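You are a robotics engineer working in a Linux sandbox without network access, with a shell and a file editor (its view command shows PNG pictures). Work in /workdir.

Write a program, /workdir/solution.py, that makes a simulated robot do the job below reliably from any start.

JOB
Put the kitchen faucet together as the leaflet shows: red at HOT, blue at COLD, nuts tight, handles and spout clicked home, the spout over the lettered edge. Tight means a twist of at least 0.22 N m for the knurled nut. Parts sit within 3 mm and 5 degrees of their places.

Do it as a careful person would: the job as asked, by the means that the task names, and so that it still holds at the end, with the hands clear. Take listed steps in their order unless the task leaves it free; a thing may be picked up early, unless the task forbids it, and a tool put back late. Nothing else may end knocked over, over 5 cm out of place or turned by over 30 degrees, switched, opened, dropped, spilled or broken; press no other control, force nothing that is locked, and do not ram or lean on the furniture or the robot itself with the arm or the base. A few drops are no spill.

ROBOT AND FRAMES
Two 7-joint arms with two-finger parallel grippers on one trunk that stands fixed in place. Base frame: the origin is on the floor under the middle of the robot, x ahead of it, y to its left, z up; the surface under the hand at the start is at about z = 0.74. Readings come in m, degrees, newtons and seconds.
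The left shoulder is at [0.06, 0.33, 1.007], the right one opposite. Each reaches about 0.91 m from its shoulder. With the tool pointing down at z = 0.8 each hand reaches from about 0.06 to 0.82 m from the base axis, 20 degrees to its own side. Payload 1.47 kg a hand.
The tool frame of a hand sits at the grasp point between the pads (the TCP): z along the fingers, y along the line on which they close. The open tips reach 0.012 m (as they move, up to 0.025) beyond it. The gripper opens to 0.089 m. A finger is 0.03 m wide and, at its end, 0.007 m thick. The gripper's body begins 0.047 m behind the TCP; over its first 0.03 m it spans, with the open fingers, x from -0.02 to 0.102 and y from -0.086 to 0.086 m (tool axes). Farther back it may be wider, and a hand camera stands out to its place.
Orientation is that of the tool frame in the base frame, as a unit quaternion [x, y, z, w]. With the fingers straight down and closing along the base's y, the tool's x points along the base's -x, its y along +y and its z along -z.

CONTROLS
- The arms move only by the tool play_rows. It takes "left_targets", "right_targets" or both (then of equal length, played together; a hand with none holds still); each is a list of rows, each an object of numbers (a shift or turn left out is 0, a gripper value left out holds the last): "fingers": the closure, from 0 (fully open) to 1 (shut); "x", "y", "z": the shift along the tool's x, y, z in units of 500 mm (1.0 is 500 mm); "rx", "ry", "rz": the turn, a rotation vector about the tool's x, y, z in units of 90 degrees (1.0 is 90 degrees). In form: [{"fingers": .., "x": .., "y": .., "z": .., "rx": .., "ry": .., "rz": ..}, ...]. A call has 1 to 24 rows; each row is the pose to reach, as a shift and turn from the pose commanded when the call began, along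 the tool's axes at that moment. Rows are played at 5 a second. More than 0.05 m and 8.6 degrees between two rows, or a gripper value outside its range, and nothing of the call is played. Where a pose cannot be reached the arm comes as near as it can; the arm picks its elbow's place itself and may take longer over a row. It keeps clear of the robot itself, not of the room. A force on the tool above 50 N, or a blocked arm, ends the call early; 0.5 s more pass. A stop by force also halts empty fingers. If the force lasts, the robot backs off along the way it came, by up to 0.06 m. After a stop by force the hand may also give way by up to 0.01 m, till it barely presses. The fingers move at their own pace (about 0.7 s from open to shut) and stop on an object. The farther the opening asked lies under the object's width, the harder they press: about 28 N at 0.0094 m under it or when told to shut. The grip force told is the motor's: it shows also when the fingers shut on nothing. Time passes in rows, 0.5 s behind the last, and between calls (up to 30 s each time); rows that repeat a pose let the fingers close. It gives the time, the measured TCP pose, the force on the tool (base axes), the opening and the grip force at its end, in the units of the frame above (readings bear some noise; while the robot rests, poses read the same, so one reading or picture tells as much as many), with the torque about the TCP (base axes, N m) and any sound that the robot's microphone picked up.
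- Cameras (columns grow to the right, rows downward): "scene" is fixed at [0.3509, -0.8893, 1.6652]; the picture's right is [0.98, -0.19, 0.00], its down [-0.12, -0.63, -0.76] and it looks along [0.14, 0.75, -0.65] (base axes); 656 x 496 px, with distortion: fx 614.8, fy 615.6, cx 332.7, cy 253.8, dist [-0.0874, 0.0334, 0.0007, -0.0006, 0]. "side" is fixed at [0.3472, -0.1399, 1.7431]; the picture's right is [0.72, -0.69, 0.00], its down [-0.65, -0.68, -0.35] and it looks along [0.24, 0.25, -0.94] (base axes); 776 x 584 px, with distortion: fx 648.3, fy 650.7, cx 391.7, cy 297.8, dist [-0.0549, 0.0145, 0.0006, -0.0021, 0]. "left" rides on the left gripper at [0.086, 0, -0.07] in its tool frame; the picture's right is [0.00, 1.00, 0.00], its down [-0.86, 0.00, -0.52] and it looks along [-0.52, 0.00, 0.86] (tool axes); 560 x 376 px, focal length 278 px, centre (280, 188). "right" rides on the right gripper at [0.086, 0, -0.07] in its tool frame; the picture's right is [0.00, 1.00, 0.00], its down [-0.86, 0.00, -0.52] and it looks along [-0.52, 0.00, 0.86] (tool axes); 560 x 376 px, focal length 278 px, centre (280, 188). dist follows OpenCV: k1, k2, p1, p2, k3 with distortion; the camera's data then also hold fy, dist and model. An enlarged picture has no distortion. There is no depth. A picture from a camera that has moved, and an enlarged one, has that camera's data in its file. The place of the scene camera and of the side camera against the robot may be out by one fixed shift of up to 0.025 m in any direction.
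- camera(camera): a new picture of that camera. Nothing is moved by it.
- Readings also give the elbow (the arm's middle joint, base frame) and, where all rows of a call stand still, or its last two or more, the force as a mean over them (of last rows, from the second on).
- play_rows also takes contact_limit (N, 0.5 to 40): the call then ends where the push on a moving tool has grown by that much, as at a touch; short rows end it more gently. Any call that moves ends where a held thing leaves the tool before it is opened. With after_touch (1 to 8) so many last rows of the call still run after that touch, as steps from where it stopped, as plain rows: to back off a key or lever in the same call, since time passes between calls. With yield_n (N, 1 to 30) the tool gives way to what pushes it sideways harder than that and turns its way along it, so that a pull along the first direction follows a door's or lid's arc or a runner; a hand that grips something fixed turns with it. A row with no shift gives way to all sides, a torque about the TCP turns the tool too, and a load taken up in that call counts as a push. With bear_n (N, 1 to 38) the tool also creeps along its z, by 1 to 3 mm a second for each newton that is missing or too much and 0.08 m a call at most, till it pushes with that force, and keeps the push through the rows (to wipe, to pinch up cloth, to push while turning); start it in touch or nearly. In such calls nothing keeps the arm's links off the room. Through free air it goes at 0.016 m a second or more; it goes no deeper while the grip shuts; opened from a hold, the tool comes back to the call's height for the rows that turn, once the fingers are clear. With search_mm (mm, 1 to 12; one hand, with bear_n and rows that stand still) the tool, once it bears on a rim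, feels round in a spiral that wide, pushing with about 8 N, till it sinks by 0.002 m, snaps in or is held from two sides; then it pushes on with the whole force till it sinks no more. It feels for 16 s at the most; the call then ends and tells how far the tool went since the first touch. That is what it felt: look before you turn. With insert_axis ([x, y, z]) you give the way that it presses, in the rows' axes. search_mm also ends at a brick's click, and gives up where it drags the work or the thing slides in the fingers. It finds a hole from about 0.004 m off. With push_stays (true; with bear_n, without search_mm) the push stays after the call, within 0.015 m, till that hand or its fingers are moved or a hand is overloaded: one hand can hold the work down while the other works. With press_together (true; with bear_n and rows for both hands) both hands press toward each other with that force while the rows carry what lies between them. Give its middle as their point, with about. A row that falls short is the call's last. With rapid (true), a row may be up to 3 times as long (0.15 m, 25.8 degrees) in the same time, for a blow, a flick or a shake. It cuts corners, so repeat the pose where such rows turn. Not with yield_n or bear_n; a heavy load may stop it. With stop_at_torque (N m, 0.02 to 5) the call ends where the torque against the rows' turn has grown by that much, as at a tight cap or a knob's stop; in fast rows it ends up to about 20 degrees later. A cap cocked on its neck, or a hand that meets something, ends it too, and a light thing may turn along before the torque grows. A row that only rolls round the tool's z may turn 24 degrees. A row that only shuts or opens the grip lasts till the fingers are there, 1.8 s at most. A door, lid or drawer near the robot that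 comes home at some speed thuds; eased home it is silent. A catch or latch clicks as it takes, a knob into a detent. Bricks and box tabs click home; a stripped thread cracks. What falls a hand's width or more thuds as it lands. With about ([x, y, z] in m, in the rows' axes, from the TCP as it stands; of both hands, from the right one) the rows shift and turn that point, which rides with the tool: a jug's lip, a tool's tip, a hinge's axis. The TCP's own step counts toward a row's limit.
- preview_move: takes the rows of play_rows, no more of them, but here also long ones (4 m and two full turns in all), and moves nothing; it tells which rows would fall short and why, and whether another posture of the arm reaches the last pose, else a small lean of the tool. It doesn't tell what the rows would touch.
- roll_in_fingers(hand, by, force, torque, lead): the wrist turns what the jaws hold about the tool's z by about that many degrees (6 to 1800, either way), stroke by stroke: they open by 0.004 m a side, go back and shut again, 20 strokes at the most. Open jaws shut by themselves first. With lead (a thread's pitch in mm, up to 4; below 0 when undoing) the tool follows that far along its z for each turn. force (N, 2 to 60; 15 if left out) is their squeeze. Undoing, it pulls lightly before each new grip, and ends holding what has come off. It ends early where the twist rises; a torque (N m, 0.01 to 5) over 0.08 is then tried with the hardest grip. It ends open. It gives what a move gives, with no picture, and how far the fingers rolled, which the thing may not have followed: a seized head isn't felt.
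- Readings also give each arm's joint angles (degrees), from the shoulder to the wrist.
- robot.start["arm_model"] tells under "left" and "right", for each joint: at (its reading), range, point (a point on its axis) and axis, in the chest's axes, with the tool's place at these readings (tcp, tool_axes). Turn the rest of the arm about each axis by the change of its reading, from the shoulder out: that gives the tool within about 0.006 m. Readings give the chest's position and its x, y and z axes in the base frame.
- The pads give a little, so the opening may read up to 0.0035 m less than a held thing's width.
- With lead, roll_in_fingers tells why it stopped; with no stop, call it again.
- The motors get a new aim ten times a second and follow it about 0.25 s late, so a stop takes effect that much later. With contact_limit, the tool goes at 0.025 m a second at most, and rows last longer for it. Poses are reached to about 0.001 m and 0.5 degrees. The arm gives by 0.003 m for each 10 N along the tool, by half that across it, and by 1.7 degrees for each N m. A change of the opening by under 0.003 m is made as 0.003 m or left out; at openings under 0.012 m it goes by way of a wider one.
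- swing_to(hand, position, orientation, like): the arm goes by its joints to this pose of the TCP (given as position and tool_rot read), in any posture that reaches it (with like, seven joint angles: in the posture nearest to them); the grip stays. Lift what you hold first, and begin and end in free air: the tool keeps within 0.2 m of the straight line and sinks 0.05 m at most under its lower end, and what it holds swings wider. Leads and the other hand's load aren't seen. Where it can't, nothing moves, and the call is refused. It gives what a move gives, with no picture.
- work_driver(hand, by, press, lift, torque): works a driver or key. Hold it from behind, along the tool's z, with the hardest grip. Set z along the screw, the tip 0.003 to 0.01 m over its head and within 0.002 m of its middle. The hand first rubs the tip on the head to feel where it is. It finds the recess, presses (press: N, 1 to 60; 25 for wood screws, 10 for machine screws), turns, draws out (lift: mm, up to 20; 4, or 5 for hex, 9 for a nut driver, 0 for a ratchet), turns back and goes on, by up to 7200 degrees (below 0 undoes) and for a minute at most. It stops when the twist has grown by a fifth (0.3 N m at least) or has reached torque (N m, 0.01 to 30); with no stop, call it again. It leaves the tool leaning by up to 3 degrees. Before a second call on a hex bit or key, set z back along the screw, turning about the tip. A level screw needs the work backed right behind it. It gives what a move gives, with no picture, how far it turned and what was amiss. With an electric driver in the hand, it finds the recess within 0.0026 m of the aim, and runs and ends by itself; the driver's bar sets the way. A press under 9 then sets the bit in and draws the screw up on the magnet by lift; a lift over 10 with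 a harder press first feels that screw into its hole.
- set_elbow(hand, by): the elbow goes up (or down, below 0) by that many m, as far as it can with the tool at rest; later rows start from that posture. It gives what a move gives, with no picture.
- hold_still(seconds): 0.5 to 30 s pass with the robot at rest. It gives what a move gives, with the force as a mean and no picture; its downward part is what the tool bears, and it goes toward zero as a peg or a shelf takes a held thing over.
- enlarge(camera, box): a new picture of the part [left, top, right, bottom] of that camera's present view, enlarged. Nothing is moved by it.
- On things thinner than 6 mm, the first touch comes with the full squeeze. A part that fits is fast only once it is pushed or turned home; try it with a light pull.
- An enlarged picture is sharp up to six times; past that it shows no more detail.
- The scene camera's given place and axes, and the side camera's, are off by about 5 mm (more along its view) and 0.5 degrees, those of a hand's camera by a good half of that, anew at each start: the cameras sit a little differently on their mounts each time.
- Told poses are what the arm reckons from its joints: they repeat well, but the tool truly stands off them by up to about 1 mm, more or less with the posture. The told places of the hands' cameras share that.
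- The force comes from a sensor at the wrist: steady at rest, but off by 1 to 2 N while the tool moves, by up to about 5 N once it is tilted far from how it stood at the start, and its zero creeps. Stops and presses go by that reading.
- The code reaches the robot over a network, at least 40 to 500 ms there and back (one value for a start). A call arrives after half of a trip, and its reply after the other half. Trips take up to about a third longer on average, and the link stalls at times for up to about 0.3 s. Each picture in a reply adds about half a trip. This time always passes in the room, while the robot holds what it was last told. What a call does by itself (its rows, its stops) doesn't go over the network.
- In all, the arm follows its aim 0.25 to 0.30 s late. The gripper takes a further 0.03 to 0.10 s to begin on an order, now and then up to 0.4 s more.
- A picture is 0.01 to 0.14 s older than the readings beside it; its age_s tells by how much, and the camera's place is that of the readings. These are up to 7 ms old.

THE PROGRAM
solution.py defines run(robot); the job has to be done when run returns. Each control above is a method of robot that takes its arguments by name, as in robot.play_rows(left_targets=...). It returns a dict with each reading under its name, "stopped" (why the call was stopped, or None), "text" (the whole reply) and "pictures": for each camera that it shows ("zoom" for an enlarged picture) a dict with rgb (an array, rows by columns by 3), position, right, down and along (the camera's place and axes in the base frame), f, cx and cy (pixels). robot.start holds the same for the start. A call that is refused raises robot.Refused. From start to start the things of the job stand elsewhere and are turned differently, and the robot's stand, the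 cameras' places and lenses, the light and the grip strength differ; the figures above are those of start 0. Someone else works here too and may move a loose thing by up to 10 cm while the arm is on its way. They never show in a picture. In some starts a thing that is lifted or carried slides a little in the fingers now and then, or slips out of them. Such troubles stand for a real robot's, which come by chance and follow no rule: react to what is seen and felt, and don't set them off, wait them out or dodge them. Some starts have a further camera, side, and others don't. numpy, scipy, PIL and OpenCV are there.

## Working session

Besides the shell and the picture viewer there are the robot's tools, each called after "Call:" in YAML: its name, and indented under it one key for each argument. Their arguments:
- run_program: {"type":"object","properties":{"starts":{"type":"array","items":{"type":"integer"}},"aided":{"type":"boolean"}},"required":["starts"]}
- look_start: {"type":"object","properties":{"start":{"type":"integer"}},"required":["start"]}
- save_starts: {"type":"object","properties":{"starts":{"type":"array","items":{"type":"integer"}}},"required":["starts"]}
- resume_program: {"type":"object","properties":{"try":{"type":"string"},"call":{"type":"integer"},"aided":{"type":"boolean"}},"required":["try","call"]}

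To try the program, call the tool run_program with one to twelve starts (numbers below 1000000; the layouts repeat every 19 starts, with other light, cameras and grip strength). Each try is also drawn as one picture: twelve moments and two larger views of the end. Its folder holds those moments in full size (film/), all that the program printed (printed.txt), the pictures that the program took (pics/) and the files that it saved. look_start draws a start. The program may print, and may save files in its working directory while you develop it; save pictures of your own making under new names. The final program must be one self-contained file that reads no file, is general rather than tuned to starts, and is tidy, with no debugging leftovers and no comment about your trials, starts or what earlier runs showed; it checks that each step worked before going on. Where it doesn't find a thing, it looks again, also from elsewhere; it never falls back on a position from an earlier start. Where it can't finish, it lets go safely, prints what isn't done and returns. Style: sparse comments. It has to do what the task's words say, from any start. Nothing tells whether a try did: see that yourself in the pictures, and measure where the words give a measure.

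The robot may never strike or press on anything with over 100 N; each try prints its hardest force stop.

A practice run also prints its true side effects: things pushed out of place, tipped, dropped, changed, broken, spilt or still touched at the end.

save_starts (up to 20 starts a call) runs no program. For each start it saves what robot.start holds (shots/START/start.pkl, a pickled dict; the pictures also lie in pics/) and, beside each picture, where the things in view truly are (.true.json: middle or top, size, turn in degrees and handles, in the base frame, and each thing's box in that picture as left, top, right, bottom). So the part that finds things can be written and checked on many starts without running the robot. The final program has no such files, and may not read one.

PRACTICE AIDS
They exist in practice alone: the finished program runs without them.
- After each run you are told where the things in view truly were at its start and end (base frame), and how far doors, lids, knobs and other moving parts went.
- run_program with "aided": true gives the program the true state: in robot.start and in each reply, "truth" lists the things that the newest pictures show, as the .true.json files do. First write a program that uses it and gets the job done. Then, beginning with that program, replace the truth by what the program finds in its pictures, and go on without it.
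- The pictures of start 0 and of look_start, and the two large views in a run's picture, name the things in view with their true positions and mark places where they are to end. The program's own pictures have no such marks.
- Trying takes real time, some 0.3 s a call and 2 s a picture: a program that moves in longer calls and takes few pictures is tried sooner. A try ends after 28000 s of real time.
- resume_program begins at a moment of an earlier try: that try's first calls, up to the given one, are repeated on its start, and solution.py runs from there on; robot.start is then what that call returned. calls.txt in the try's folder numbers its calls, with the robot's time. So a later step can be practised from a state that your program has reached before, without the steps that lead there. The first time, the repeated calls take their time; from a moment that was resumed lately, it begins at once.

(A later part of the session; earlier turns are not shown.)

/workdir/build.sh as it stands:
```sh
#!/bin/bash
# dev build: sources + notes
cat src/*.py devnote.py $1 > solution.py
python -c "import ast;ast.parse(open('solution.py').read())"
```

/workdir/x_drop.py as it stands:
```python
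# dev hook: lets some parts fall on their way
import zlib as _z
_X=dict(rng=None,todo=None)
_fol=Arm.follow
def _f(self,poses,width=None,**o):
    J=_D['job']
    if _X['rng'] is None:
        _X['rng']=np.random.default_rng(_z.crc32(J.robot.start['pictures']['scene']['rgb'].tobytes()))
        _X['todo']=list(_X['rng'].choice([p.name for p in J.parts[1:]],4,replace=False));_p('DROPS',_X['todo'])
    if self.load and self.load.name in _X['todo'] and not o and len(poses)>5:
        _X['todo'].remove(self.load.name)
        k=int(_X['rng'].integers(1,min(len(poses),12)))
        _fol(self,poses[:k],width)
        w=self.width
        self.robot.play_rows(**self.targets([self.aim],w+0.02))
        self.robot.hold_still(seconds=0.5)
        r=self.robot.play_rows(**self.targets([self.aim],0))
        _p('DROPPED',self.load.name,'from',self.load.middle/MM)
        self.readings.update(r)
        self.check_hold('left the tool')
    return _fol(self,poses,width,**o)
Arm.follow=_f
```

Call:
run_program:
  starts: [53,54,56,58,61,62,63,64]

```text
start 53: the program ran to its end; ended at 1463 s after 782 calls; force stops 0; side effects: none; picture: runs/031_start53/film.png
truly, at the start (base frame, m): deck plate middle [0.543, -0.141, 0.748], turned -91.0 degrees; hot cartridge middle [0.711, 0.057, 0.768], turned 111.0 degrees; cold cartridge middle [0.464, -0.036, 0.768], turned -79.0 degrees; spout collar middle [0.412, -0.106, 0.752], turned -114.0 degrees; knurled nut middle [0.493, 0.12, 0.75], turned -73.0 degrees; red capped handle middle [0.436, -0.282, 0.757], turned -93.0 degrees; knurled nut middle [0.409, 0.044, 0.75], turned -4.0 degrees; blue capped handle middle [0.467, -0.374, 0.757], turned -172.0 degrees; faucet spout middle [0.559, -0.234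, 0.767], turned 0.0 degrees
truly, at the end (base frame, m): deck plate middle [0.65, -0.12, 0.798], turned -90.0 degrees; hot cartridge middle [0.65, -0.018, 0.83], turned 117.0 degrees; cold cartridge middle [0.649, -0.222, 0.83], turned -78.0 degrees; spout collar middle [0.649, -0.12, 0.818], turned -109.0 degrees; knurled nut middle [0.65, -0.018, 0.827], turned -70.0 degrees; red capped handle middle [0.65, -0.018, 0.857], turned -89.0 degrees; knurled nut middle [0.65, -0.222, 0.827], turned -9.0 degrees; blue capped handle middle [0.649, -0.222, 0.857], turned -180.0 degrees; faucet spout middle [0.604, -0.12, 0.9], turned -90.0 degrees; folded blue t-shirt middle [0.611, -0.6, 0.769], turned -89.0 degrees; folded blue t-shirt middle [0.607, -0.598, 0.749], turned -91.0 degrees
the deck plate could not be drawn out
the faucet is together

start 54: the program ran to its end; ended at 1344 s after 694 calls; force stops 0; side effects: none; picture: runs/031_start54/film.png
truly, at the start (base frame, m): deck plate middle [0.509, -0.09, 0.748], turned -88.0 degrees; hot cartridge middle [0.817, 0.193, 0.768], turned 148.0 degrees; cold cartridge middle [0.732, 0.091, 0.768], turned 122.0 degrees; spout collar middle [0.519, 0.118, 0.752], turned -94.0 degrees; knurled nut middle [0.443, 0.131, 0.75], turned -69.0 degrees; red capped handle middle [0.419, -0.17, 0.757], turned 107.0 degrees; knurled nut middle [0.418, -0.058, 0.75], turned -129.0 degrees; blue capped handle middle [0.443, -0.297, 0.757], turned -60.0 degrees; faucet spout middle [0.511, -0.238, 0.761], turned 36.0 degrees
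truly, at the end (base frame, m): deck plate middle [0.651, -0.071, 0.798], turned -90.0 degrees; hot cartridge middle [0.65, 0.032, 0.83], turned 141.0 degrees; cold cartridge middle [0.65, -0.172, 0.83], turned 100.0 degrees; spout collar middle [0.65, -0.071, 0.818], turned -93.0 degrees; knurled nut middle [0.65, -0.172, 0.827], turned -68.0 degrees; red capped handle middle [0.65, 0.032, 0.857], turned 90.0 degrees; knurled nut middle [0.65, 0.032, 0.827], turned -137.0 degrees; blue capped handle middle [0.65, -0.172, 0.857], turned -90.0 degrees; faucet spout middle [0.604, -0.07, 0.9], turned -90.0 degrees; folded blue t-shirt middle [0.611, -0.55, 0.769], turned -89.0 degrees; folded blue t-shirt middle [0.607, -0.548, 0.749], turned -91.0 degrees
the faucet is together

start 56: the program ran to its end; ended at 1304 s after 711 calls; force stops 0; side effects: none; picture: runs/031_start56/film.png
truly, at the start (base frame, m): deck plate middle [0.545, 0.059, 0.748], turned -89.0 degrees; hot cartridge middle [0.419, 0.313, 0.768], turned 34.0 degrees; cold cartridge middle [0.71, 0.257, 0.768], turned -31.0 degrees; spout collar middle [0.468, 0.13, 0.752], turned 77.0 degrees; knurled nut middle [0.494, 0.313, 0.75], turned 69.0 degrees; red capped handle middle [0.452, 0.001, 0.757], turned -71.0 degrees; knurled nut middle [0.45, 0.2, 0.75], turned -90.0 degrees; blue capped handle middle [0.441, -0.163, 0.757], turned -155.0 degrees; faucet spout middle [0.526, -0.103, 0.758], turned -139.0 degrees
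truly, at the end (base frame, m): deck plate middle [0.65, 0.08, 0.798], turned -90.0 degrees; hot cartridge middle [0.65, 0.182, 0.83], turned 37.0 degrees; cold cartridge middle [0.65, -0.022, 0.83], turned -33.0 degrees; spout collar middle [0.65, 0.08, 0.818], turned 84.0 degrees; knurled nut middle [0.65, -0.022, 0.827], turned 60.0 degrees; red capped handle middle [0.65, 0.182, 0.857], turned -90.0 degrees; knurled nut middle [0.65, 0.182, 0.827], turned -93.0 degrees; blue capped handle middle [0.65, -0.022, 0.857], turned -180.0 degrees; faucet spout middle [0.605, 0.079, 0.9], turned -90.0 degrees; folded blue t-shirt middle [0.611, -0.4, 0.769], turned -89.0 degrees; folded blue t-shirt middle [0.607, -0.398, 0.749], turned -91.0 degrees
the faucet is together

start 58: the program ran to its end; ended at 1482 s after 804 calls; force stops 0; side effects: none; picture: runs/031_start58/film.png
truly, at the start (base frame, m): deck plate middle [0.52, -0.065, 0.748], turned -87.0 degrees; hot cartridge middle [0.757, -0.075, 0.768], turned 91.0 degrees; cold cartridge middle [0.571, 0.26, 0.768], turned 178.0 degrees; spout collar middle [0.434, -0.051, 0.752], turned 34.0 degrees; knurled nut middle [0.527, 0.192, 0.75], turned -52.0 degrees; red capped handle middle [0.492, -0.251, 0.757], turned -84.0 degrees; knurled nut middle [0.476, 0.113, 0.75], turned -170.0 degrees; blue capped handle middle [0.59, -0.267, 0.757], turned -75.0 degrees; faucet spout middle [0.744, -0.249, 0.755], turned 169.0 degrees
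truly, at the end (base frame, m): deck plate middle [0.65, -0.02, 0.798], turned -90.0 degrees; hot cartridge middle [0.65, 0.082, 0.83], turned 86.0 degrees; cold cartridge middle [0.65, -0.122, 0.83], turned -175.0 degrees; spout collar middle [0.65, -0.019, 0.818], turned 38.0 degrees; knurled nut middle [0.65, 0.082, 0.827], turned -55.0 degrees; red capped handle middle [0.65, 0.082, 0.857], turned -90.0 degrees; knurled nut middle [0.65, -0.122, 0.827], turned -166.0 degrees; blue capped handle middle [0.65, -0.122, 0.857], turned -90.0 degrees; faucet spout middle [0.604, -0.02, 0.9], turned -90.0 degrees; folded blue t-shirt middle [0.611, -0.5, 0.769], turned -89.0 degrees; folded blue t-shirt middle [0.607, -0.498, 0.749], turned -91.0 degrees
the spout slipped out of the fingers
the hot handle is not where it was
the faucet is together

start 61: the program ran to its end; ended at 1656 s after 790 calls; force stops 0; side effects: none; picture: runs/031_start61/film.png
truly, at the start (base frame, m): deck plate middle [0.531, 0.05, 0.748], turned -96.0 degrees; hot cartridge middle [0.747, 0.068, 0.768], turned -24.0 degrees; cold cartridge middle [0.55, 0.233, 0.768], turned -97.0 degrees; spout collar middle [0.438, -0.023, 0.752], turned -154.0 degrees; knurled nut middle [0.543, 0.305, 0.75], turned -80.0 degrees; red capped handle middle [0.421, -0.15, 0.757], turned -4.0 degrees; knurled nut middle [0.482, 0.231, 0.75], turned 109.0 degrees; blue capped handle middle [0.507, -0.14, 0.757], turned 39.0 degrees; faucet spout middle [0.585, -0.098, 0.765], turned -149.0 degrees
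truly, at the end (base frame, m): deck plate middle [0.65, 0.029, 0.798], turned -90.0 degrees; hot cartridge middle [0.65, 0.132, 0.83], turned -18.0 degrees; cold cartridge middle [0.65, -0.072, 0.83], turned -97.0 degrees; spout collar middle [0.65, 0.03, 0.818], turned -150.0 degrees; knurled nut middle [0.65, -0.072, 0.827], turned -80.0 degrees; red capped handle middle [0.65, 0.132, 0.857], turned 3.0 degrees; knurled nut middle [0.65, 0.132, 0.827], turned 101.0 degrees; blue capped handle middle [0.65, -0.072, 0.857], turned 90.0 degrees; faucet spout middle [0.605, 0.029, 0.9], turned -90.0 degrees; folded blue t-shirt middle [0.611, -0.45, 0.769], turned -89.0 degrees; folded blue t-shirt middle [0.607, -0.448, 0.749], turned -91.0 degrees
the cold handle was missed
the faucet is together

start 62: the program ran to its end; ended at 1387 s after 690 calls; force stops 0; side effects: none; picture: runs/031_start62/film.png
truly, at the start (base frame, m): deck plate middle [0.523, -0.024, 0.748], turned -95.0 degrees; hot cartridge middle [0.75, -0.053, 0.768], turned -118.0 degrees; cold cartridge middle [0.734, 0.055, 0.768], turned 81.0 degrees; spout collar middle [0.537, 0.193, 0.752], turned -173.0 degrees; knurled nut middle [0.442, 0.204, 0.75], turned -135.0 degrees; red capped handle middle [0.433, -0.083, 0.757], turned 113.0 degrees; knurled nut middle [0.439, 0.061, 0.75], turned -37.0 degrees; blue capped handle middle [0.544, -0.21, 0.757], turned 61.0 degrees; faucet spout middle [0.668, -0.257, 0.755], turned -154.0 degrees
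truly, at the end (base frame, m): deck plate middle [0.65, -0.02, 0.798], turned -90.0 degrees; hot cartridge middle [0.65, 0.082, 0.83], turned -125.0 degrees; cold cartridge middle [0.65, -0.122, 0.83], turned 87.0 degrees; spout collar middle [0.65, -0.02, 0.818], turned -168.0 degrees; knurled nut middle [0.65, -0.122, 0.827], turned -132.0 degrees; red capped handle middle [0.65, 0.082, 0.857], turned 90.0 degrees; knurled nut middle [0.65, 0.082, 0.827], turned -41.0 degrees; blue capped handle middle [0.65, -0.122, 0.857], turned 89.0 degrees; faucet spout middle [0.604, -0.02, 0.9], turned -90.0 degrees; folded blue t-shirt middle [0.611, -0.501, 0.769], turned -89.0 degrees; folded blue t-shirt middle [0.607, -0.498, 0.749], turned -91.0 degrees
the faucet is together

start 63: the program ran to its end; ended at 1524 s after 819 calls; force stops 0; side effects: none; picture: runs/031_start63/film.png
truly, at the start (base frame, m): deck plate middle [0.532, -0.042, 0.748], turned -83.0 degrees; hot cartridge middle [0.689, 0.117, 0.768], turned -150.0 degrees; cold cartridge middle [0.797, 0.134, 0.768], turned 89.0 degrees; spout collar middle [0.461, 0.161, 0.752], turned 165.0 degrees; knurled nut middle [0.542, 0.17, 0.75], turned -154.0 degrees; red capped handle middle [0.423, -0.059, 0.757], turned -173.0 degrees; knurled nut middle [0.444, 0.05, 0.75], turned 100.0 degrees; blue capped handle middle [0.501, -0.327, 0.757], turned -74.0 degrees; faucet spout middle [0.671, -0.32, 0.761], turned 48.0 degrees
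truly, at the end (base frame, m): deck plate middle [0.65, -0.07, 0.798], turned -90.0 degrees; hot cartridge middle [0.65, 0.032, 0.83], turned -149.0 degrees; cold cartridge middle [0.65, -0.172, 0.83], turned 95.0 degrees; spout collar middle [0.65, -0.07, 0.818], turned 164.0 degrees; knurled nut middle [0.65, -0.172, 0.827], turned -162.0 degrees; red capped handle middle [0.65, 0.032, 0.857], turned 180.0 degrees; knurled nut middle [0.65, 0.032, 0.827], turned 115.0 degrees; blue capped handle middle [0.65, -0.172, 0.857], turned -90.0 degrees; faucet spout middle [0.604, -0.071, 0.9], turned -89.0 degrees; folded blue t-shirt middle [0.613, -0.553, 0.769], turned -90.0 degrees; folded blue t-shirt middle [0.606, -0.55, 0.749], turned -92.0 degrees
the hot nut is not where it was
the collar slipped out of the fingers
the faucet is together

start 64: the program ran to its end; ended at 1365 s after 781 calls; force stops 0; side effects: none; picture: runs/031_start64/film.png
truly, at the start (base frame, m): deck plate middle [0.52, -0.069, 0.748], turned -95.0 degrees; hot cartridge middle [0.576, 0.101, 0.768], turned 147.0 degrees; cold cartridge middle [0.739, -0.025, 0.768], turned 129.0 degrees; spout collar middle [0.452, -0.294, 0.752], turned 109.0 degrees; knurled nut middle [0.459, 0.162, 0.75], turned -49.0 degrees; red capped handle middle [0.431, -0.144, 0.757], turned -87.0 degrees; knurled nut middle [0.447, 0.01, 0.75], turned 178.0 degrees; blue capped handle middle [0.539, -0.304, 0.757], turned 169.0 degrees; faucet spout middle [0.618, -0.235, 0.782], turned -126.0 degrees
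truly, at the end (base frame, m): deck plate middle [0.65, -0.069, 0.798], turned -90.0 degrees; hot cartridge middle [0.65, 0.032, 0.83], turned 157.0 degrees; cold cartridge middle [0.65, -0.172, 0.83], turned 127.0 degrees; spout collar middle [0.65, -0.07, 0.818], turned 103.0 degrees; knurled nut middle [0.65, -0.172, 0.827], turned -52.0 degrees; red capped handle middle [0.65, 0.032, 0.857], turned -90.0 degrees; knurled nut middle [0.65, 0.032, 0.827], turned -179.0 degrees; blue capped handle middle [0.65, -0.172, 0.857], turned 180.0 degrees; faucet spout middle [0.604, -0.071, 0.9], turned -90.0 degrees; folded blue t-shirt middle [0.611, -0.55, 0.769], turned -89.0 degrees; folded blue t-shirt middle [0.607, -0.548, 0.749], turned -91.0 degrees
the collar slipped out of the fingers
the faucet is together
```

```bash
cd /workdir; ls runs/031_start61 | head; head -c 600 runs/031_start61/calls.txt; echo; grep -n -i "stop\|heard\|snap" runs/031_start61/calls.txt | cut -c1-200 | tail -40
```

```text
calls.txt
film
film.png
pics
printed.txt
solution.py
1 6.3 s swing_to
2 7.7 s hold_still
3 10.2 s swing_to
4 11.6 s hold_still
5 12.0 s preview_move
6 17.5 s play_rows
7 17.9 s enlarge
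8 18.4 s enlarge
9 18.9 s enlarge
10 19.5 s enlarge
11 20.1 s preview_move
12 23.8 s play_rows
13 25.0 s set_elbow
14 25.4 s enlarge
15 26.0 s enlarge
16 26.5 s enlarge
17 27.1 s enlarge
18 28.4 s set_elbow
19 28.9 s preview_move
20 33.8 s play_rows
21 34.1 s enlarge
22 34.6 s enlarge
23 35.2 s enlarge
24 35.8 s enlarge
25 36.4 s preview_move
26 40.7 s play_rows
27 41.2 s enlarge
28 41.8 s enlarge
29 42.3 s enlarge
30 42.9 s enlarge
31 43.4 s preview_move
32 47.8 
```

View /workdir/runs/031_start63/film.png

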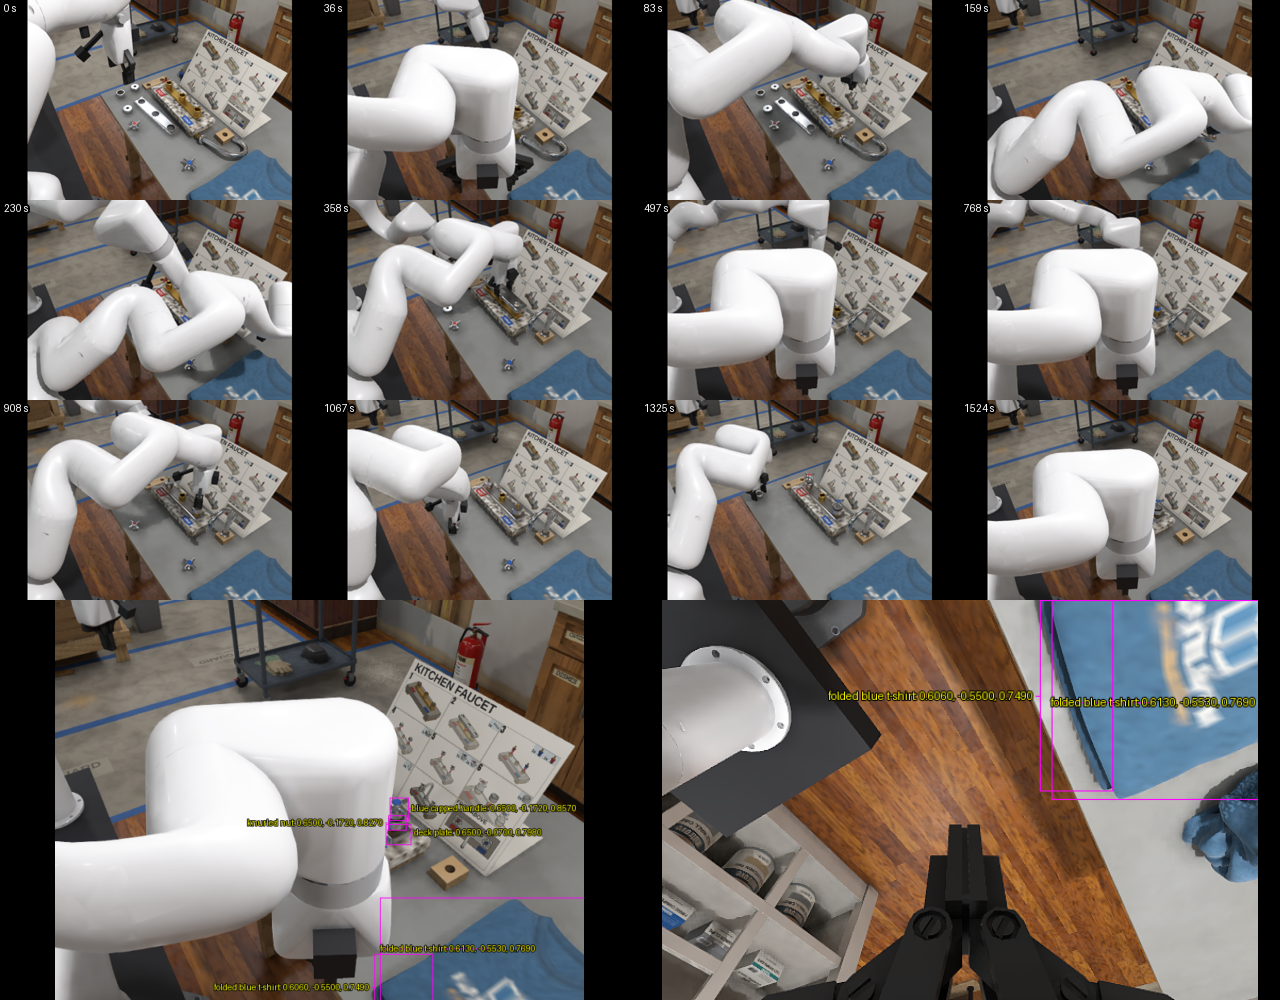

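```bash
cd /workdir; ./build.sh x_drop.py; tail -5 solution.py
```

```text
        _p('DROPPED',self.load.name,'from',self.load.middle/MM)
        self.readings.update(r)
        self.check_hold('left the tool')
    return _fol(self,poses,width,**o)
Arm.follow=_f
```

Call:
run_program:
  starts: [65,66,67,68,71,74,61,63]
  aided: true

```text
start 65: the program ran to its end; ended at 1827 s after 1019 calls; force stops 0; side effects: fc collar was dropped, not set down; fc handle cold was dropped, not set down; fc nut1 was dropped, not set down; picture: runs/032_start65/film.png
truly, at the start (base frame, m): deck plate middle [0.537, -0.018, 0.748], turned -88.0 degrees; hot cartridge middle [0.798, 0.148, 0.768], turned 125.0 degrees; cold cartridge middle [0.75, 0.022, 0.768], turned 154.0 degrees; spout collar middle [0.425, -0.024, 0.752], turned -114.0 degrees; knurled nut middle [0.474, 0.182, 0.75], turned 23.0 degrees; red capped handle middle [0.435, -0.201, 0.757], turned 159.0 degrees; knurled nut middle [0.424, 0.063, 0.75], turned 23.0 degrees; blue capped handle middle [0.485, -0.299, 0.757], turned -86.0 degrees; faucet spout middle [0.639, -0.296, 0.755], turned -7.0 degrees
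truly, at the end (base frame, m): deck plate middle [0.649, -0.071, 0.798], turned -90.0 degrees; hot cartridge middle [0.65, 0.032, 0.83], turned 131.0 degrees; cold cartridge middle [0.65, -0.172, 0.83], turned 129.0 degrees; spout collar middle [0.651, -0.07, 0.818], turned -105.0 degrees; knurled nut middle [0.65, -0.172, 0.827], turned 14.0 degrees; red capped handle middle [0.65, 0.032, 0.857], turned 180.0 degrees; knurled nut middle [0.65, 0.032, 0.827], turned 33.0 degrees; blue capped handle middle [0.65, -0.172, 0.857], turned -90.0 degrees; faucet spout middle [0.604, -0.07, 0.9], turned -90.0 degrees; folded blue t-shirt middle [0.612, -0.556, 0.769], turned -90.0 degrees; folded blue t-shirt middle [0.607, -0.549, 0.749], turned -92.0 degrees
the spout slipped out of the fingers
the hot nut slipped out of the fingers
the cold handle slipped out of the fingers
the collar slipped out of the fingers
the faucet is together

start 66: the program ran to its end; ended at 3569 s after 1871 calls; force stops 0; side effects: none; picture: runs/032_start66/film.png
truly, at the start (base frame, m): deck plate middle [0.529, -0.121, 0.748], turned -88.0 degrees; hot cartridge middle [0.734, -0.098, 0.768], turned -51.0 degrees; cold cartridge middle [0.74, 0.041, 0.768], turned 28.0 degrees; spout collar middle [0.422, -0.131, 0.752], turned -95.0 degrees; knurled nut middle [0.472, 0.075, 0.75], turned 38.0 degrees; red capped handle middle [0.44, -0.212, 0.757], turned -52.0 degrees; knurled nut middle [0.455, -0.053, 0.75], turned -169.0 degrees; blue capped handle middle [0.52, -0.303, 0.757], turned 4.0 degrees; faucet spout middle [0.697, -0.249, 0.789], turned 143.0 degrees
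truly, at the end (base frame, m): deck plate middle [0.65, -0.12, 0.798], turned -90.0 degrees; hot cartridge middle [0.65, -0.019, 0.83], turned -48.0 degrees; cold cartridge middle [0.65, -0.222, 0.83], turned 34.0 degrees; spout collar middle [0.499, -0.089, 0.761], turned -45.0 degrees; knurled nut middle [0.65, -0.222, 0.827], turned 36.0 degrees; red capped handle middle [0.65, -0.019, 0.857], turned -90.0 degrees; knurled nut middle [0.65, -0.018, 0.827], turned -167.0 degrees; blue capped handle middle [0.65, -0.222, 0.857], turned -90.0 degrees; faucet spout middle [0.659, -0.374, 0.835], turned -56.0 degrees; folded blue t-shirt middle [0.611, -0.6, 0.769], turned -89.0 degrees; folded blue t-shirt middle [0.607, -0.598, 0.749], turned -91.0 degrees
the hot nut slipped out of the fingers
the hot nut slipped out of the fingers
the hot handle slipped out of the fingers
the cold handle slipped out of the fingers
the collar is not where it was
the collar slipped out of the fingers
the collar is not where it was
the collar is not where it was
the collar is not where it was
the collar cannot be gripped as it lies
the collar is not where it was
the collar cannot be gripped as it lies
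the collar cannot be gripped as it lies
the collar is not where it was
the collar is not where it was
the collar is not where it was
the collar was missed
the collar cannot be gripped as it lies
the collar is not where it was
the collar cannot be gripped as it lies
the collar would not go on
not done: collar, spout

start 67: the program ran to its end; ended at 2491 s after 1381 calls; force stops 0; side effects: none; picture: runs/032_start67/film.png
truly, at the start (base frame, m): deck plate middle [0.581, 0.118, 0.748], turned -82.0 degrees; hot cartridge middle [0.689, 0.26, 0.768], turned -108.0 degrees; cold cartridge middle [0.779, 0.057, 0.768], turned 50.0 degrees; spout collar middle [0.488, 0.044, 0.752], turned -43.0 degrees; knurled nut middle [0.475, 0.238, 0.75], turned 64.0 degrees; red capped handle middle [0.476, -0.155, 0.757], turned 133.0 degrees; knurled nut middle [0.475, 0.12, 0.75], turned -115.0 degrees; blue capped handle middle [0.573, -0.133, 0.757], turned -162.0 degrees; faucet spout middle [0.608, -0.049, 0.763], turned 39.0 degrees
truly, at the end (base frame, m): deck plate middle [0.699, 0.079, 0.798], turned -90.0 degrees; hot cartridge middle [0.7, 0.182, 0.83], turned -108.0 degrees; cold cartridge middle [0.7, -0.022, 0.83], turned 79.0 degrees; spout collar middle [0.488, 0.044, 0.752], turned -43.0 degrees; knurled nut middle [0.7, 0.182, 0.827], turned 58.0 degrees; red capped handle middle [0.7, 0.182, 0.857], turned 90.0 degrees; knurled nut middle [0.7, -0.022, 0.827], turned -121.0 degrees; blue capped handle middle [0.568, -0.189, 0.757], turned 118.0 degrees; faucet spout middle [0.709, -0.174, 0.835], turned -56.0 degrees
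the spout slipped out of the fingers
the cold cartridge slipped out of the fingers
the hot nut slipped out of the fingers
the cold handle slipped out of the fingers
the cold handle cannot be gripped as it lies
the cold handle is nowhere to be seen
not done: cold handle, collar, spout

start 68: the program ran to its end; ended at 1495 s after 957 calls; force stops 0; side effects: fc handle hot on the floor; picture: runs/032_start68/film.png
truly, at the start (base frame, m): deck plate middle [0.519, 0.002, 0.748], turned -88.0 degrees; hot cartridge middle [0.505, 0.217, 0.768], turned 51.0 degrees; cold cartridge middle [0.42, 0.147, 0.768], turned 90.0 degrees; spout collar middle [0.417, -0.026, 0.752], turned -88.0 degrees; knurled nut middle [0.435, 0.238, 0.75], turned 175.0 degrees; red capped handle middle [0.415, -0.102, 0.757], turned -29.0 degrees; knurled nut middle [0.419, 0.078, 0.75], turned -64.0 degrees; blue capped handle middle [0.463, -0.262, 0.757], turned 148.0 degrees; faucet spout middle [0.6, -0.276, 0.755], turned -148.0 degrees
truly, at the end (base frame, m): deck plate middle [0.651, -0.02, 0.798], turned -90.0 degrees; hot cartridge middle [0.65, 0.081, 0.83], turned -33.0 degrees; cold cartridge middle [0.65, -0.123, 0.83], turned 86.0 degrees; spout collar middle [0.417, -0.026, 0.752], turned -88.0 degrees; knurled nut middle [0.65, -0.122, 0.827], turned 174.0 degrees; red capped handle middle [-0.099, 0.732, 0.019], turned 144.0 degrees; knurled nut middle [0.65, 0.082, 0.827], turned -64.0 degrees; blue capped handle middle [0.463, -0.262, 0.757], turned 148.0 degrees; faucet spout middle [0.652, -0.245, 0.837], turned -90.0 degrees; folded blue t-shirt middle [0.612, -0.505, 0.769], turned -89.0 degrees; folded blue t-shirt middle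 [0.607, -0.499, 0.749], turned -91.0 degrees
the hot cartridge slipped out of the fingers
the cold nut slipped out of the fingers
the hot handle slipped out of the fingers
the hot handle is nowhere to be seen
not done: hot handle, cold handle, collar, spout

start 71: the program ran to its end; ended at 1067 s after 704 calls; force stops 0; side effects: fc cartridge hot on the floor; picture: runs/032_start71/film.png
truly, at the start (base frame, m): deck plate middle [0.539, -0.138, 0.748], turned -84.0 degrees; hot cartridge middle [0.736, 0.114, 0.768], turned 84.0 degrees; cold cartridge middle [0.697, 0.01, 0.768], turned -30.0 degrees; spout collar middle [0.588, -0.357, 0.752], turned 128.0 degrees; knurled nut middle [0.494, 0.077, 0.75], turned -33.0 degrees; red capped handle middle [0.443, -0.288, 0.757], turned -107.0 degrees; knurled nut middle [0.453, -0.001, 0.75], turned 132.0 degrees; blue capped handle middle [0.488, -0.404, 0.757], turned 80.0 degrees; faucet spout middle [0.767, -0.351, 0.765], turned 178.0 degrees
truly, at the end (base frame, m): deck plate middle [0.65, -0.17, 0.798], turned -90.0 degrees; hot cartridge middle [0.637, 0.767, 0.014], turned 11.0 degrees; cold cartridge middle [0.697, 0.01, 0.768], turned -30.0 degrees; spout collar middle [0.588, -0.357, 0.752], turned 128.0 degrees; knurled nut middle [0.494, 0.077, 0.75], turned -33.0 degrees; red capped handle middle [0.443, -0.288, 0.757], turned -107.0 degrees; knurled nut middle [0.453, -0.001, 0.75], turned 132.0 degrees; blue capped handle middle [0.488, -0.404, 0.757], turned 80.0 degrees; faucet spout middle [0.71, -0.443, 0.836], turned 11.0 degrees; folded blue t-shirt middle [0.611, -0.65, 0.769], turned -89.0 degrees
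the spout slipped out of the fingers
the spout slipped out of the fingers
the hot cartridge slipped out of the fingers
the hot cartridge is nowhere to be seen
not done: hot cartridge, cold cartridge, hot nut, cold nut, hot handle, cold handle, collar, spout

start 74: the program ran to its end; ended at 1748 s after 1005 calls; force stops 0; side effects: fc nut1 on the floor; picture: runs/032_start74/film.png
truly, at the start (base frame, m): deck plate middle [0.538, 0.107, 0.748], turned -87.0 degrees; hot cartridge middle [0.586, 0.304, 0.768], turned 94.0 degrees; cold cartridge middle [0.737, 0.132, 0.768], turned -48.0 degrees; spout collar middle [0.443, 0.054, 0.752], turned -2.0 degrees; knurled nut middle [0.516, 0.341, 0.75], turned 99.0 degrees; red capped handle middle [0.435, -0.062, 0.757], turned 106.0 degrees; knurled nut middle [0.432, 0.291, 0.75], turned 26.0 degrees; blue capped handle middle [0.508, -0.06, 0.757], turned -120.0 degrees; faucet spout middle [0.587, -0.128, 0.755], turned 12.0 degrees
truly, at the end (base frame, m): 
the hot nut slipped out of the fingers
the hot nut is not where it was
the hot nut is not where it was
the cold nut slipped out of the fingers
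the cold nut slipped out of the fingers
the cold nut is not where it was
the cold nut is not where it was
the cold nut is not where it was
the cold nut is not where it was
no clear way for the right hand
no clear way for the right hand
no clear way for the right hand
no clear way for the right hand
no clear way for the right hand
no clear way for the right hand
no clear way for the right hand
no clear way for the right hand
no clear way for the right hand
no clear way for the right hand
the cold nut would not go on
not done: cold nut, hot handle, cold handle, collar, spout

start 61: the program ran to its end; ended at 1559 s after 765 calls; force stops 0; side effects: none; picture: runs/032_start61/film.png
truly, at the start (base frame, m): deck plate middle [0.531, 0.05, 0.748], turned -96.0 degrees; hot cartridge middle [0.747, 0.068, 0.768], turned -24.0 degrees; cold cartridge middle [0.55, 0.233, 0.768], turned -97.0 degrees; spout collar middle [0.438, -0.023, 0.752], turned -154.0 degrees; knurled nut middle [0.543, 0.305, 0.75], turned -80.0 degrees; red capped handle middle [0.421, -0.15, 0.757], turned -4.0 degrees; knurled nut middle [0.482, 0.231, 0.75], turned 109.0 degrees; blue capped handle middle [0.507, -0.14, 0.757], turned 39.0 degrees; faucet spout middle [0.585, -0.098, 0.765], turned -149.0 degrees
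truly, at the end (base frame, m): deck plate middle [0.649, 0.03, 0.798], turned -90.0 degrees; hot cartridge middle [0.718, 0.114, 0.754], turned -105.0 degrees; cold cartridge middle [0.55, 0.233, 0.768], turned -97.0 degrees; spout collar middle [0.438, -0.023, 0.752], turned -154.0 degrees; knurled nut middle [0.543, 0.305, 0.75], turned -80.0 degrees; red capped handle middle [0.421, -0.15, 0.757], turned -4.0 degrees; knurled nut middle [0.482, 0.231, 0.75], turned 109.0 degrees; blue capped handle middle [0.503, -0.142, 0.757], turned 42.0 degrees; faucet spout middle [0.658, -0.22, 0.836], turned -60.0 degrees; folded blue t-shirt middle [0.611, -0.45, 0.769], turned -89.0 degrees; folded blue t-shirt middle [0.607, -0.448, 0.749], turned -91.0 degrees
the hot cartridge slipped out of the fingers
the hot cartridge cannot be gripped as it lies
the hot cartridge cannot be gripped as it lies
the hot cartridge cannot be gripped as it lies
the hot cartridge cannot be gripped as it lies
the hot cartridge cannot be gripped as it lies
the hot cartridge cannot be gripped as it lies
the hot cartridge cannot be gripped as it lies
the hot cartridge cannot be gripped as it lies
the hot cartridge cannot be gripped as it lies
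the hot cartridge cannot be gripped as it lies
the hot cartridge cannot be gripped as it lies
the hot cartridge cannot be gripped as it lies
the hot cartridge cannot be gripped as it lies
the hot cartridge cannot be gripped as it lies
the hot cartridge cannot be gripped as it lies
the hot cartridge would not go on
not done: hot cartridge, cold cartridge, hot nut, cold nut, hot handle, cold handle, collar, spout

start 63: the program ran to its end; ended at 1301 s after 861 calls; force stops 0; side effects: fc cartridge cold on the floor; picture: runs/032_start63/film.png
truly, at the start (base frame, m): deck plate middle [0.532, -0.042, 0.748], turned -83.0 degrees; hot cartridge middle [0.689, 0.117, 0.768], turned -150.0 degrees; cold cartridge middle [0.797, 0.134, 0.768], turned 89.0 degrees; spout collar middle [0.461, 0.161, 0.752], turned 165.0 degrees; knurled nut middle [0.542, 0.17, 0.75], turned -154.0 degrees; red capped handle middle [0.423, -0.059, 0.757], turned -173.0 degrees; knurled nut middle [0.444, 0.05, 0.75], turned 100.0 degrees; blue capped handle middle [0.501, -0.327, 0.757], turned -74.0 degrees; faucet spout middle [0.671, -0.32, 0.761], turned 48.0 degrees
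truly, at the end (base frame, m): deck plate middle [0.651, -0.07, 0.798], turned -90.0 degrees; hot cartridge middle [0.65, 0.032, 0.83], turned -150.0 degrees; cold cartridge middle [0.858, 0.338, 0.014], turned -92.0 degrees; spout collar middle [0.461, 0.161, 0.752], turned 165.0 degrees; knurled nut middle [0.542, 0.17, 0.75], turned -154.0 degrees; red capped handle middle [0.423, -0.059, 0.757], turned -173.0 degrees; knurled nut middle [0.444, 0.05, 0.75], turned 100.0 degrees; blue capped handle middle [0.501, -0.327, 0.757], turned -74.0 degrees; faucet spout middle [0.652, -0.294, 0.837], turned -90.0 degrees; folded blue t-shirt middle [0.613, -0.553, 0.769], turned -90.0 degrees; folded blue t-shirt middle [0.606, -0.55, 0.749], turned -92.0 degrees
the cold cartridge slipped out of the fingers
the cold cartridge is not where it was
the cold cartridge is nowhere to be seen
not done: cold cartridge, hot nut, cold nut, hot handle, cold handle, collar, spout
```

```bash
cd /workdir; for s in 65 66 67 68 71 74 61 63; do echo "=== $s"; grep -h "DROPPED\|left the tool\|thud" runs/032_start$s/notes.txt | cut -c1-160; grep -h -A12 "DROPPED" runs/032_start$s/notes.txt | grep "search#" | cut -c1-170; done
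```

```text
=== 65
DROPPED spout from [ 647.27 -297.7   813.39]
DROPPED hot nut from [479.8   46.09 928.55]
DROPPED cold handle from [ 577.09 -244.08  894.8 ]
DROPPED collar from [491.89 -21.54 899.55]
  search#1 spout s=0.00 d=[0. 0. 0.] r=[0. 0. 0.] yaw -89.7 tilt 93.6 | true-fit [  7.73  -6.7  -58.39] yaw -15.0 tilt 94
  search#17 hot nut s=0.00 d=[0. 0. 0.] r=[0. 0. 0.] yaw 11.4 tilt 0.1 | true-fit [  -5.8   -17.09 -178.55] yaw 35.0 tilt 0
  search#30 cold handle s=0.00 d=[0. 0. 0.] r=[0. 0. 0.] yaw 2.1 tilt 0.0 | true-fit [  56.03 -111.68 -137.8 ] yaw -50.0 tilt 0
  search#40 collar s=0.00 d=[0. 0. 0.] r=[0. 0. 0.] yaw 28.3 tilt 0.2 | true-fit [  -7.88   -8.36 -147.55] yaw -107.0 tilt 0
=== 66
DROPPED hot nut from [457.2  -53.37 799.15]
    [right play_rows t=676 p=[464.4 -51.6 798.5]] stopped in row 3 (right hand): the held thing left the tool | 
DROPPED hot handle from [ 541.82 -140.37  908.3 ]
DROPPED cold handle from [ 523.61 -306.17  844.9 ]
DROPPED collar from [ 474.63 -113.22  861.75]
  search#16 hot nut s=0.00 d=[0. 0. 0.] r=[0. 0. 0.] yaw 0.3 tilt 0.0 | true-fit [  7.8    1.37 -48.95] yaw -165.0 tilt 0
  search#28 hot handle s=0.00 d=[0. 0. 0.] r=[0. 0. 0.] yaw 23.7 tilt 0.3 | true-fit [ -96.57  -22.54 -149.3 ] yaw -126.0 tilt 74
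  search#33 cold handle s=0.00 d=[0. 0. 0.] r=[0. 0. 0.] yaw 4.1 tilt 0.6 | true-fit [   7.7  -105.15  -87.71] yaw -99.0 tilt 0
  search#40 collar s=0.00 d=[0. 0. 0.] r=[0. 0. 0.] yaw -11.8 tilt 0.2 | true-fit [  24.57   24.22 -100.75] yaw -45.0 tilt 90
=== 67
    [right play_rows t=170 p=[542.9  16.1 952.9]] stopped in row 11 (right hand): the held thing left the tool | 
DROPPED cold cartridge from [754.73  27.52 868.58]
DROPPED hot nut from [475.97 229.13 851.67]
DROPPED cold handle from [ 575.19 -133.24  863.9 ]
  search#14 cold cartridge s=0.00 d=[0. 0. 0.] r=[0. 0. 0.] yaw 27.1 tilt 0.2 | true-fit [  31.27    1.48 -114.68] yaw 84.0 tilt 82
  search#22 hot nut s=0.00 d=[0. 0. 0.] r=[0. 0. 0.] yaw -7.4 tilt 2.4 | true-fit [  -0.67   -5.23 -101.57] yaw 69.0 tilt 0
  search#36 cold handle s=0.00 d=[0. 0. 0.] r=[0. 0. 0.] yaw 18.4 tilt 0.1 | true-fit [  -7.09  -55.76 -106.7 ] yaw 118.0 tilt 180
=== 68
DROPPED hot cartridge from [539.95 194.32 874.6 ]
DROPPED cold nut from [439.57 239.81 888.75]
DROPPED hot handle from [416.88 -99.41 802.9 ]
  search#7 hot cartridge s=0.00 d=[0. 0. 0.] r=[0. 0. 0.] yaw -2.3 tilt 0.1 | true-fit [  12.15   36.68 -120.6 ] yaw -43.0 tilt 82
  search#19 cold nut s=0.00 d=[0. 0. 0.] r=[0. 0. 0.] yaw 18.5 tilt 0.2 | true-fit [  -0.57   -0.71 -138.65] yaw 179.0 tilt 0
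  search#25 hot handle s=0.00 d=[0. 0. 0.] r=[0. 0. 0.] yaw 60.6 tilt 0.5 | true-fit [-515.88  831.51 -783.9 ] yaw 144.0 tilt 74
=== 71
DROPPED spout from [ 761.13 -348.56  868.51]
    [right play_rows t=248 p=[ 756.7 -397.9  801.9]] stopped in row 3 (right hand): the held thing left the tool | 
DROPPED hot cartridge from [732.94 103.53 868.7 ]
  search#1 spout s=0.00 d=[0. 0. 0.] r=[0. 0. 0.] yaw -124.5 tilt 70.3 | true-fit [  20.77   -4.44 -113.51] yaw -70.0 tilt 94
  search#13 hot cartridge s=0.00 d=[0. 0. 0.] r=[0. 0. 0.] yaw -20.5 tilt 0.2 | true-fit [ -95.94  663.47 -854.7 ] yaw 11.0 tilt 82
=== 74
DROPPED hot nut from [608.89 276.81 922.05]
DROPPED cold nut from [433.28 287.65 842.15]
    [left play_rows t=1178 p=[492.7 246.7 912.5]] stopped in row 9 (left hand): the held thing left the tool | thud
    [left hold_still t=1180 p=[493.  246.9 912.7]]  | thud, thud, thud
  search#15 hot nut s=0.00 d=[0. 0. 0.] r=[0. 0. 0.] yaw -27.3 tilt 0.2 | true-fit [   1.41    0.49 -121.95] yaw 96.0 tilt 0
  search#25 cold nut s=0.00 d=[0. 0. 0.] r=[0. 0. 0.] yaw 20.9 tilt 0.4 | true-fit [  0.82  -0.65 -91.95] yaw 28.0 tilt 0
=== 61
DROPPED hot cartridge from [744.6   68.73 828.89]
  search#10 hot cartridge s=0.00 d=[0. 0. 0.] r=[0. 0. 0.] yaw 26.9 tilt 0.5 | true-fit [-26.5   45.27 -74.69] yaw -105.0 tilt 82
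=== 63
DROPPED cold cartridge from [804.49 172.39 881.86]
  search#12 cold cartridge s=0.00 d=[0. 0. 0.] r=[0. 0. 0.] yaw -6.7 tilt 7.0 | true-fit [  53.56  165.48 -867.83] yaw -92.0 tilt 82
```

```bash
cd /workdir; grep -v "register\|  push\|rolled\|travel" runs/032_start66/notes.txt | sed -n '/DROPPED collar/,$p' | cut -c1-190 | head -70
```

```text
DROPPED collar from [ 474.63 -113.22  861.75]
   TROUBLE the collar slipped out of the fingers
  search#40 collar s=0.00 d=[0. 0. 0.] r=[0. 0. 0.] yaw -11.8 tilt 0.2 | true-fit [  24.57   24.22 -100.75] yaw -45.0 tilt 90
  in place#41 collar s=0.05 d=[181.77  -6.31 -48.32] r=[-0.18 -0.14  0.13] yaw -11.7 tilt 0.0 | true-fit [-157.2    30.53  -52.43] yaw -45.0 tilt 90
  found#41 collar s=0.00 d=[0. 0. 0.] r=[0. 0. 0.] yaw 88.3 tilt 75.2 | true-fit [-75.18 -42.02   4.48] yaw -45.0 tilt 90
   take collar right 0.053 [-0.01  0.    0.  ] 16.206 0.000 [0.52 0.01 0.76]
  confirm#41 collar s=0.03 d=[-0.06  0.49  0.  ] r=[-0.01 -0.    0.05] yaw 88.3 tilt 75.2 | true-fit [-75.12 -42.51   4.48] yaw -45.0 tilt 90
   TROUBLE the collar is not where it was
  search#42 collar s=0.00 d=[0. 0. 0.] r=[0. 0. 0.] yaw 88.3 tilt 75.2 | true-fit [-75.18 -42.02   4.48] yaw -45.0 tilt 90
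  in place#43 collar s=0.12 d=[ 1.05 -3.14 -2.17] r=[ 0.   -0.   -0.57] yaw 87.7 tilt 75.2 | true-fit [-76.23 -38.88   6.65] yaw -45.0 tilt 90
  overlook#43 collar s=0.00 d=[0. 0. 0.] r=[0. 0. 0.] yaw 88.3 tilt 75.2 | true-fit [-75.18 -42.02   4.48] yaw -45.0 tilt 90
  overlook#44 collar s=0.00 d=[0. 0. 0.] r=[0. 0. 0.] yaw 88.3 tilt 75.2 | true-fit [-75.18 -42.02   4.48] yaw -45.0 tilt 90
  found#45 collar s=0.00 d=[0. 0. 0.] r=[0. 0. 0.] yaw -91.4 tilt 85.5 | true-fit [-188.39   -5.41  -63.13] yaw -45.0 tilt 90
   take collar right 0.063 [0. 0. 0.] 5.245 0.000 [0.52 0.01 0.76]
  confirm#45 collar s=0.05 d=[ 0.33 -0.58  0.  ] r=[0.01 0.   0.18] yaw -91.2 tilt 85.5 | true-fit [-188.72   -4.83  -63.13] yaw -45.0 tilt 90
   TROUBLE the collar is not where it was
   no vantage right 0 0
  search#46 collar s=0.00 d=[0. 0. 0.] r=[0. 0. 0.] yaw -91.4 tilt 85.5 | true-fit [-188.39   -5.41  -63.13] yaw -45.0 tilt 90
  in place#47 collar s=0.12 d=[ 8.11 -2.44  0.9 ] r=[ 0.   -0.   -4.32] yaw -95.7 tilt 85.5 | true-fit [-196.5    -2.97  -64.03] yaw -45.0 tilt 90
  found#47 collar s=0.00 d=[0. 0. 0.] r=[0. 0. 0.] yaw 91.2 tilt 95.7 | true-fit [-197.95   60.01  -85.95] yaw -45.0 tilt 90
   take collar right 0.063 [0. 0. 0.] 17.284 0.000 [0.52 0.01 0.76]
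  confirm#47 collar s=0.05 d=[ 8.18 -8.28  0.  ] r=[ 1.99  0.29 19.98] yaw 111.2 tilt 95.7 | true-fit [-206.13   68.29  -85.95] yaw -45.0 tilt 90
   TROUBLE the collar is not where it was
   no vantage right 0 0
  search#48 collar s=0.00 d=[0. 0. 0.] r=[0. 0. 0.] yaw 91.2 tilt 95.7 | true-fit [-197.95   60.01  -85.95] yaw -45.0 tilt 90
  in place#49 collar s=0.09 d=[-12.42  -0.26 -95.07] r=[ -3.07 -95.62   0.  ] yaw 59.5 tilt 0.0 | true-fit [-185.53   60.27    9.11] yaw -45.0 tilt 90
  found#49 collar s=0.00 d=[0. 0. 0.] r=[0. 0. 0.] yaw 82.9 tilt 3.5 | true-fit [-151.39  132.7   -66.53] yaw -45.0 tilt 90
   TROUBLE the collar cannot be gripped as it lies
   no vantage right 0 0
  search#49 collar s=0.00 d=[0. 0. 0.] r=[0. 0. 0.] yaw 82.9 tilt 3.5 | true-fit [-151.39  132.7   -66.53] yaw -45.0 tilt 90
  overlook#49 collar s=0.00 d=[0. 0. 0.] r=[0. 0. 0.] yaw 82.9 tilt 3.5 | true-fit [-151.39  132.7   -66.53] yaw -45.0 tilt 90
  overlook#50 collar s=0.00 d=[0. 0. 0.] r=[0. 0. 0.] yaw 82.9 tilt 3.5 | true-fit [-151.39  132.7   -66.53] yaw -45.0 tilt 90
  overlook#51 collar s=0.00 d=[0. 0. 0.] r=[0. 0. 0.] yaw 82.9 tilt 3.5 | true-fit [-151.39  132.7   -66.53] yaw -45.0 tilt 90
  found#52 collar s=0.00 d=[0. 0. 0.] r=[0. 0. 0.] yaw 91.6 tilt 93.4 | true-fit [-197.89   47.25  -95.74] yaw -45.0 tilt 90
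   take collar right 0.063 [0. 0. 0.] 4.819 0.000 [0.52 0.01 0.76]
  confirm#52 collar s=0.06 d=[ -3.74 -11.49   0.  ] r=[ -0.65   0.06 -11.12] yaw 80.5 tilt 93.4 | true-fit [-194.15   58.73  -95.74] yaw -45.0 tilt 90
   TROUBLE the collar is not where it was
   no vantage right 0 0
  search#53 collar s=0.00 d=[0. 0. 0.] r=[0. 0. 0.] yaw 91.6 tilt 93.4 | true-fit [-197.89   47.25  -95.74] yaw -45.0 tilt 90
  in place#54 collar s=0.17 d=[ -12.38    0.18 -105.45] r=[ -0.07 -93.37   0.  ] yaw 63.4 tilt 0.0 | true-fit [-185.51   47.07    9.71] yaw -45.0 tilt 90
  found#54 collar s=0.00 d=[0. 0. 0.] r=[0. 0. 0.] yaw -90.0 tilt 88.3 | true-fit [-217.44  -57.25    5.73] yaw -45.0 tilt 90
   TROUBLE the collar cannot be gripped as it lies
   no vantage right 0 0
  search#54 collar s=0.00 d=[0. 0. 0.] r=[0. 0. 0.] yaw -90.0 tilt 88.3 | true-fit [-217.44  -57.25    5.73] yaw -45.0 tilt 90
  in place#55 collar s=0.10 d=[ 0.12 -0.35 -1.54] r=[-0.   -0.    0.41] yaw -89.6 tilt 88.3 | true-fit [-217.56  -56.9     7.27] yaw -45.0 tilt 90
  found#55 collar s=0.00 d=[0. 0. 0.] r=[0. 0. 0.] yaw -1.0 tilt 0.0 | true-fit [-185.12 -112.55    9.25] yaw -45.0 tilt 90
   TROUBLE the collar cannot be gripped as it lies
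   no vantage left 0 0
  search#55 collar s=0.00 d=[0. 0. 0.] r=[0. 0. 0.] yaw -1.0 tilt 0.0 | true-fit [-185.12 -112.55    9.25] yaw -45.0 tilt 90
  in place#56 collar s=0.16 d=[-0.23  1.33  0.33] r=[ 0.    0.   -0.01] yaw -1.0 tilt 0.0 | true-fit [-184.89 -113.88    8.92] yaw -45.0 tilt 90
  found#56 collar s=0.00 d=[0. 0. 0.] r=[0. 0. 0.] yaw -95.0 tilt 76.7 | true-fit [-194.28   30.8   -73.96] yaw -45.0 tilt 90
   take collar right 0.063 [0. 0. 0.] 61.742 15.000 [ 0.65 -0.12  0.81]
  confirm#56 collar s=0.02 d=[1.   0.04 0.  ] r=[-0.01 -0.   -0.06] yaw -95.1 tilt 76.7 | true-fit [-195.29   30.75  -73.96] yaw -45.0 tilt 90
   TROUBLE the collar is not where it was
   no vantage right 0 0
  search#57 collar s=0.00 d=[0. 0. 0.] r=[0. 0. 0.] yaw -95.0 tilt 76.7 | true-fit [-194.28   30.8   -73.96] yaw -45.0 tilt 90
  in place#58 collar s=0.14 d=[ 2.54  5.82 -4.64] r=[-0.01  3.56 -3.38] yaw -99.7 tilt 73.1 | true-fit [-196.82   24.98  -69.32] yaw -45.0 tilt 90
  found#58 collar s=0.00 d=[0. 0. 0.] r=[0. 0. 0.] yaw -89.6 tilt 80.2 | true-fit [-221.62  152.83   -1.85] yaw -45.0 tilt 90
   take collar right 0.048 [0. 0. 0.] 16.408 15.000 [0.52 0.01 0.76]
  confirm#58 collar s=0.02 d=[0.85 0.4  0.  ] r=[0.02 0.   0.12] yaw -89.5 tilt 80.2 | true-fit [-222.48  152.43   -1.85] yaw -45.0 tilt 90
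   TROUBLE the collar is not where it was
  search#59 collar s=0.00 d=[0. 0. 0.] r=[0. 0. 0.] yaw -89.6 tilt 80.2 | true-fit [-221.62  152.83   -1.85] yaw -45.0 tilt 90
  in place#60 collar s=0.14 d=[-3.86  0.55 -0.19] r=[-0.   -6.4  -0.31] yaw -89.9 tilt 86.6 | true-fit [-217.76  152.28   -1.66] yaw -45.0 tilt 90
  found#60 collar s=0.00 d=[0. 0. 0.] r=[0. 0. 0.] yaw -145.9 tilt 93.0 | true-fit [-146.12  216.16  -10.79] yaw -45.0 tilt 90
   take collar right 0.048 [0. 0. 0.] 27.826 15.000 [0.52 0.01 0.76]
  confirm#60 collar s=-0.01 d=[-0.41  0.46  0.  ] r=[ 0.   -0.   -0.02] yaw -145.9 tilt 93.0 | true-fit [-145.71  215.7   -10.79] yaw -45.0 tilt 90
   TROUBLE the collar is not where it was
  search#61 collar s=0.00 d=[0. 0. 0.] r=[0. 0. 0.] yaw -145.9 tilt 93.0 | true-fit [-146.12  216.16  -10.79] yaw -45.0 tilt 90
  in place#62 collar s=0.07 d=[ 0.35 -0.4  -1.27] r=[ 0.    0.   -8.64] yaw -154.5 tilt 93.0 | true-fit [-146.48  216.56   -9.52] yaw -45.0 tilt 90
  found#62 collar s=0.00 d=[0. 0. 0.] r=[0. 0. 0.] yaw 64.5 tilt 57.7 | true-fit [-269.78   45.98  -30.14] yaw -45.0 tilt 90
```

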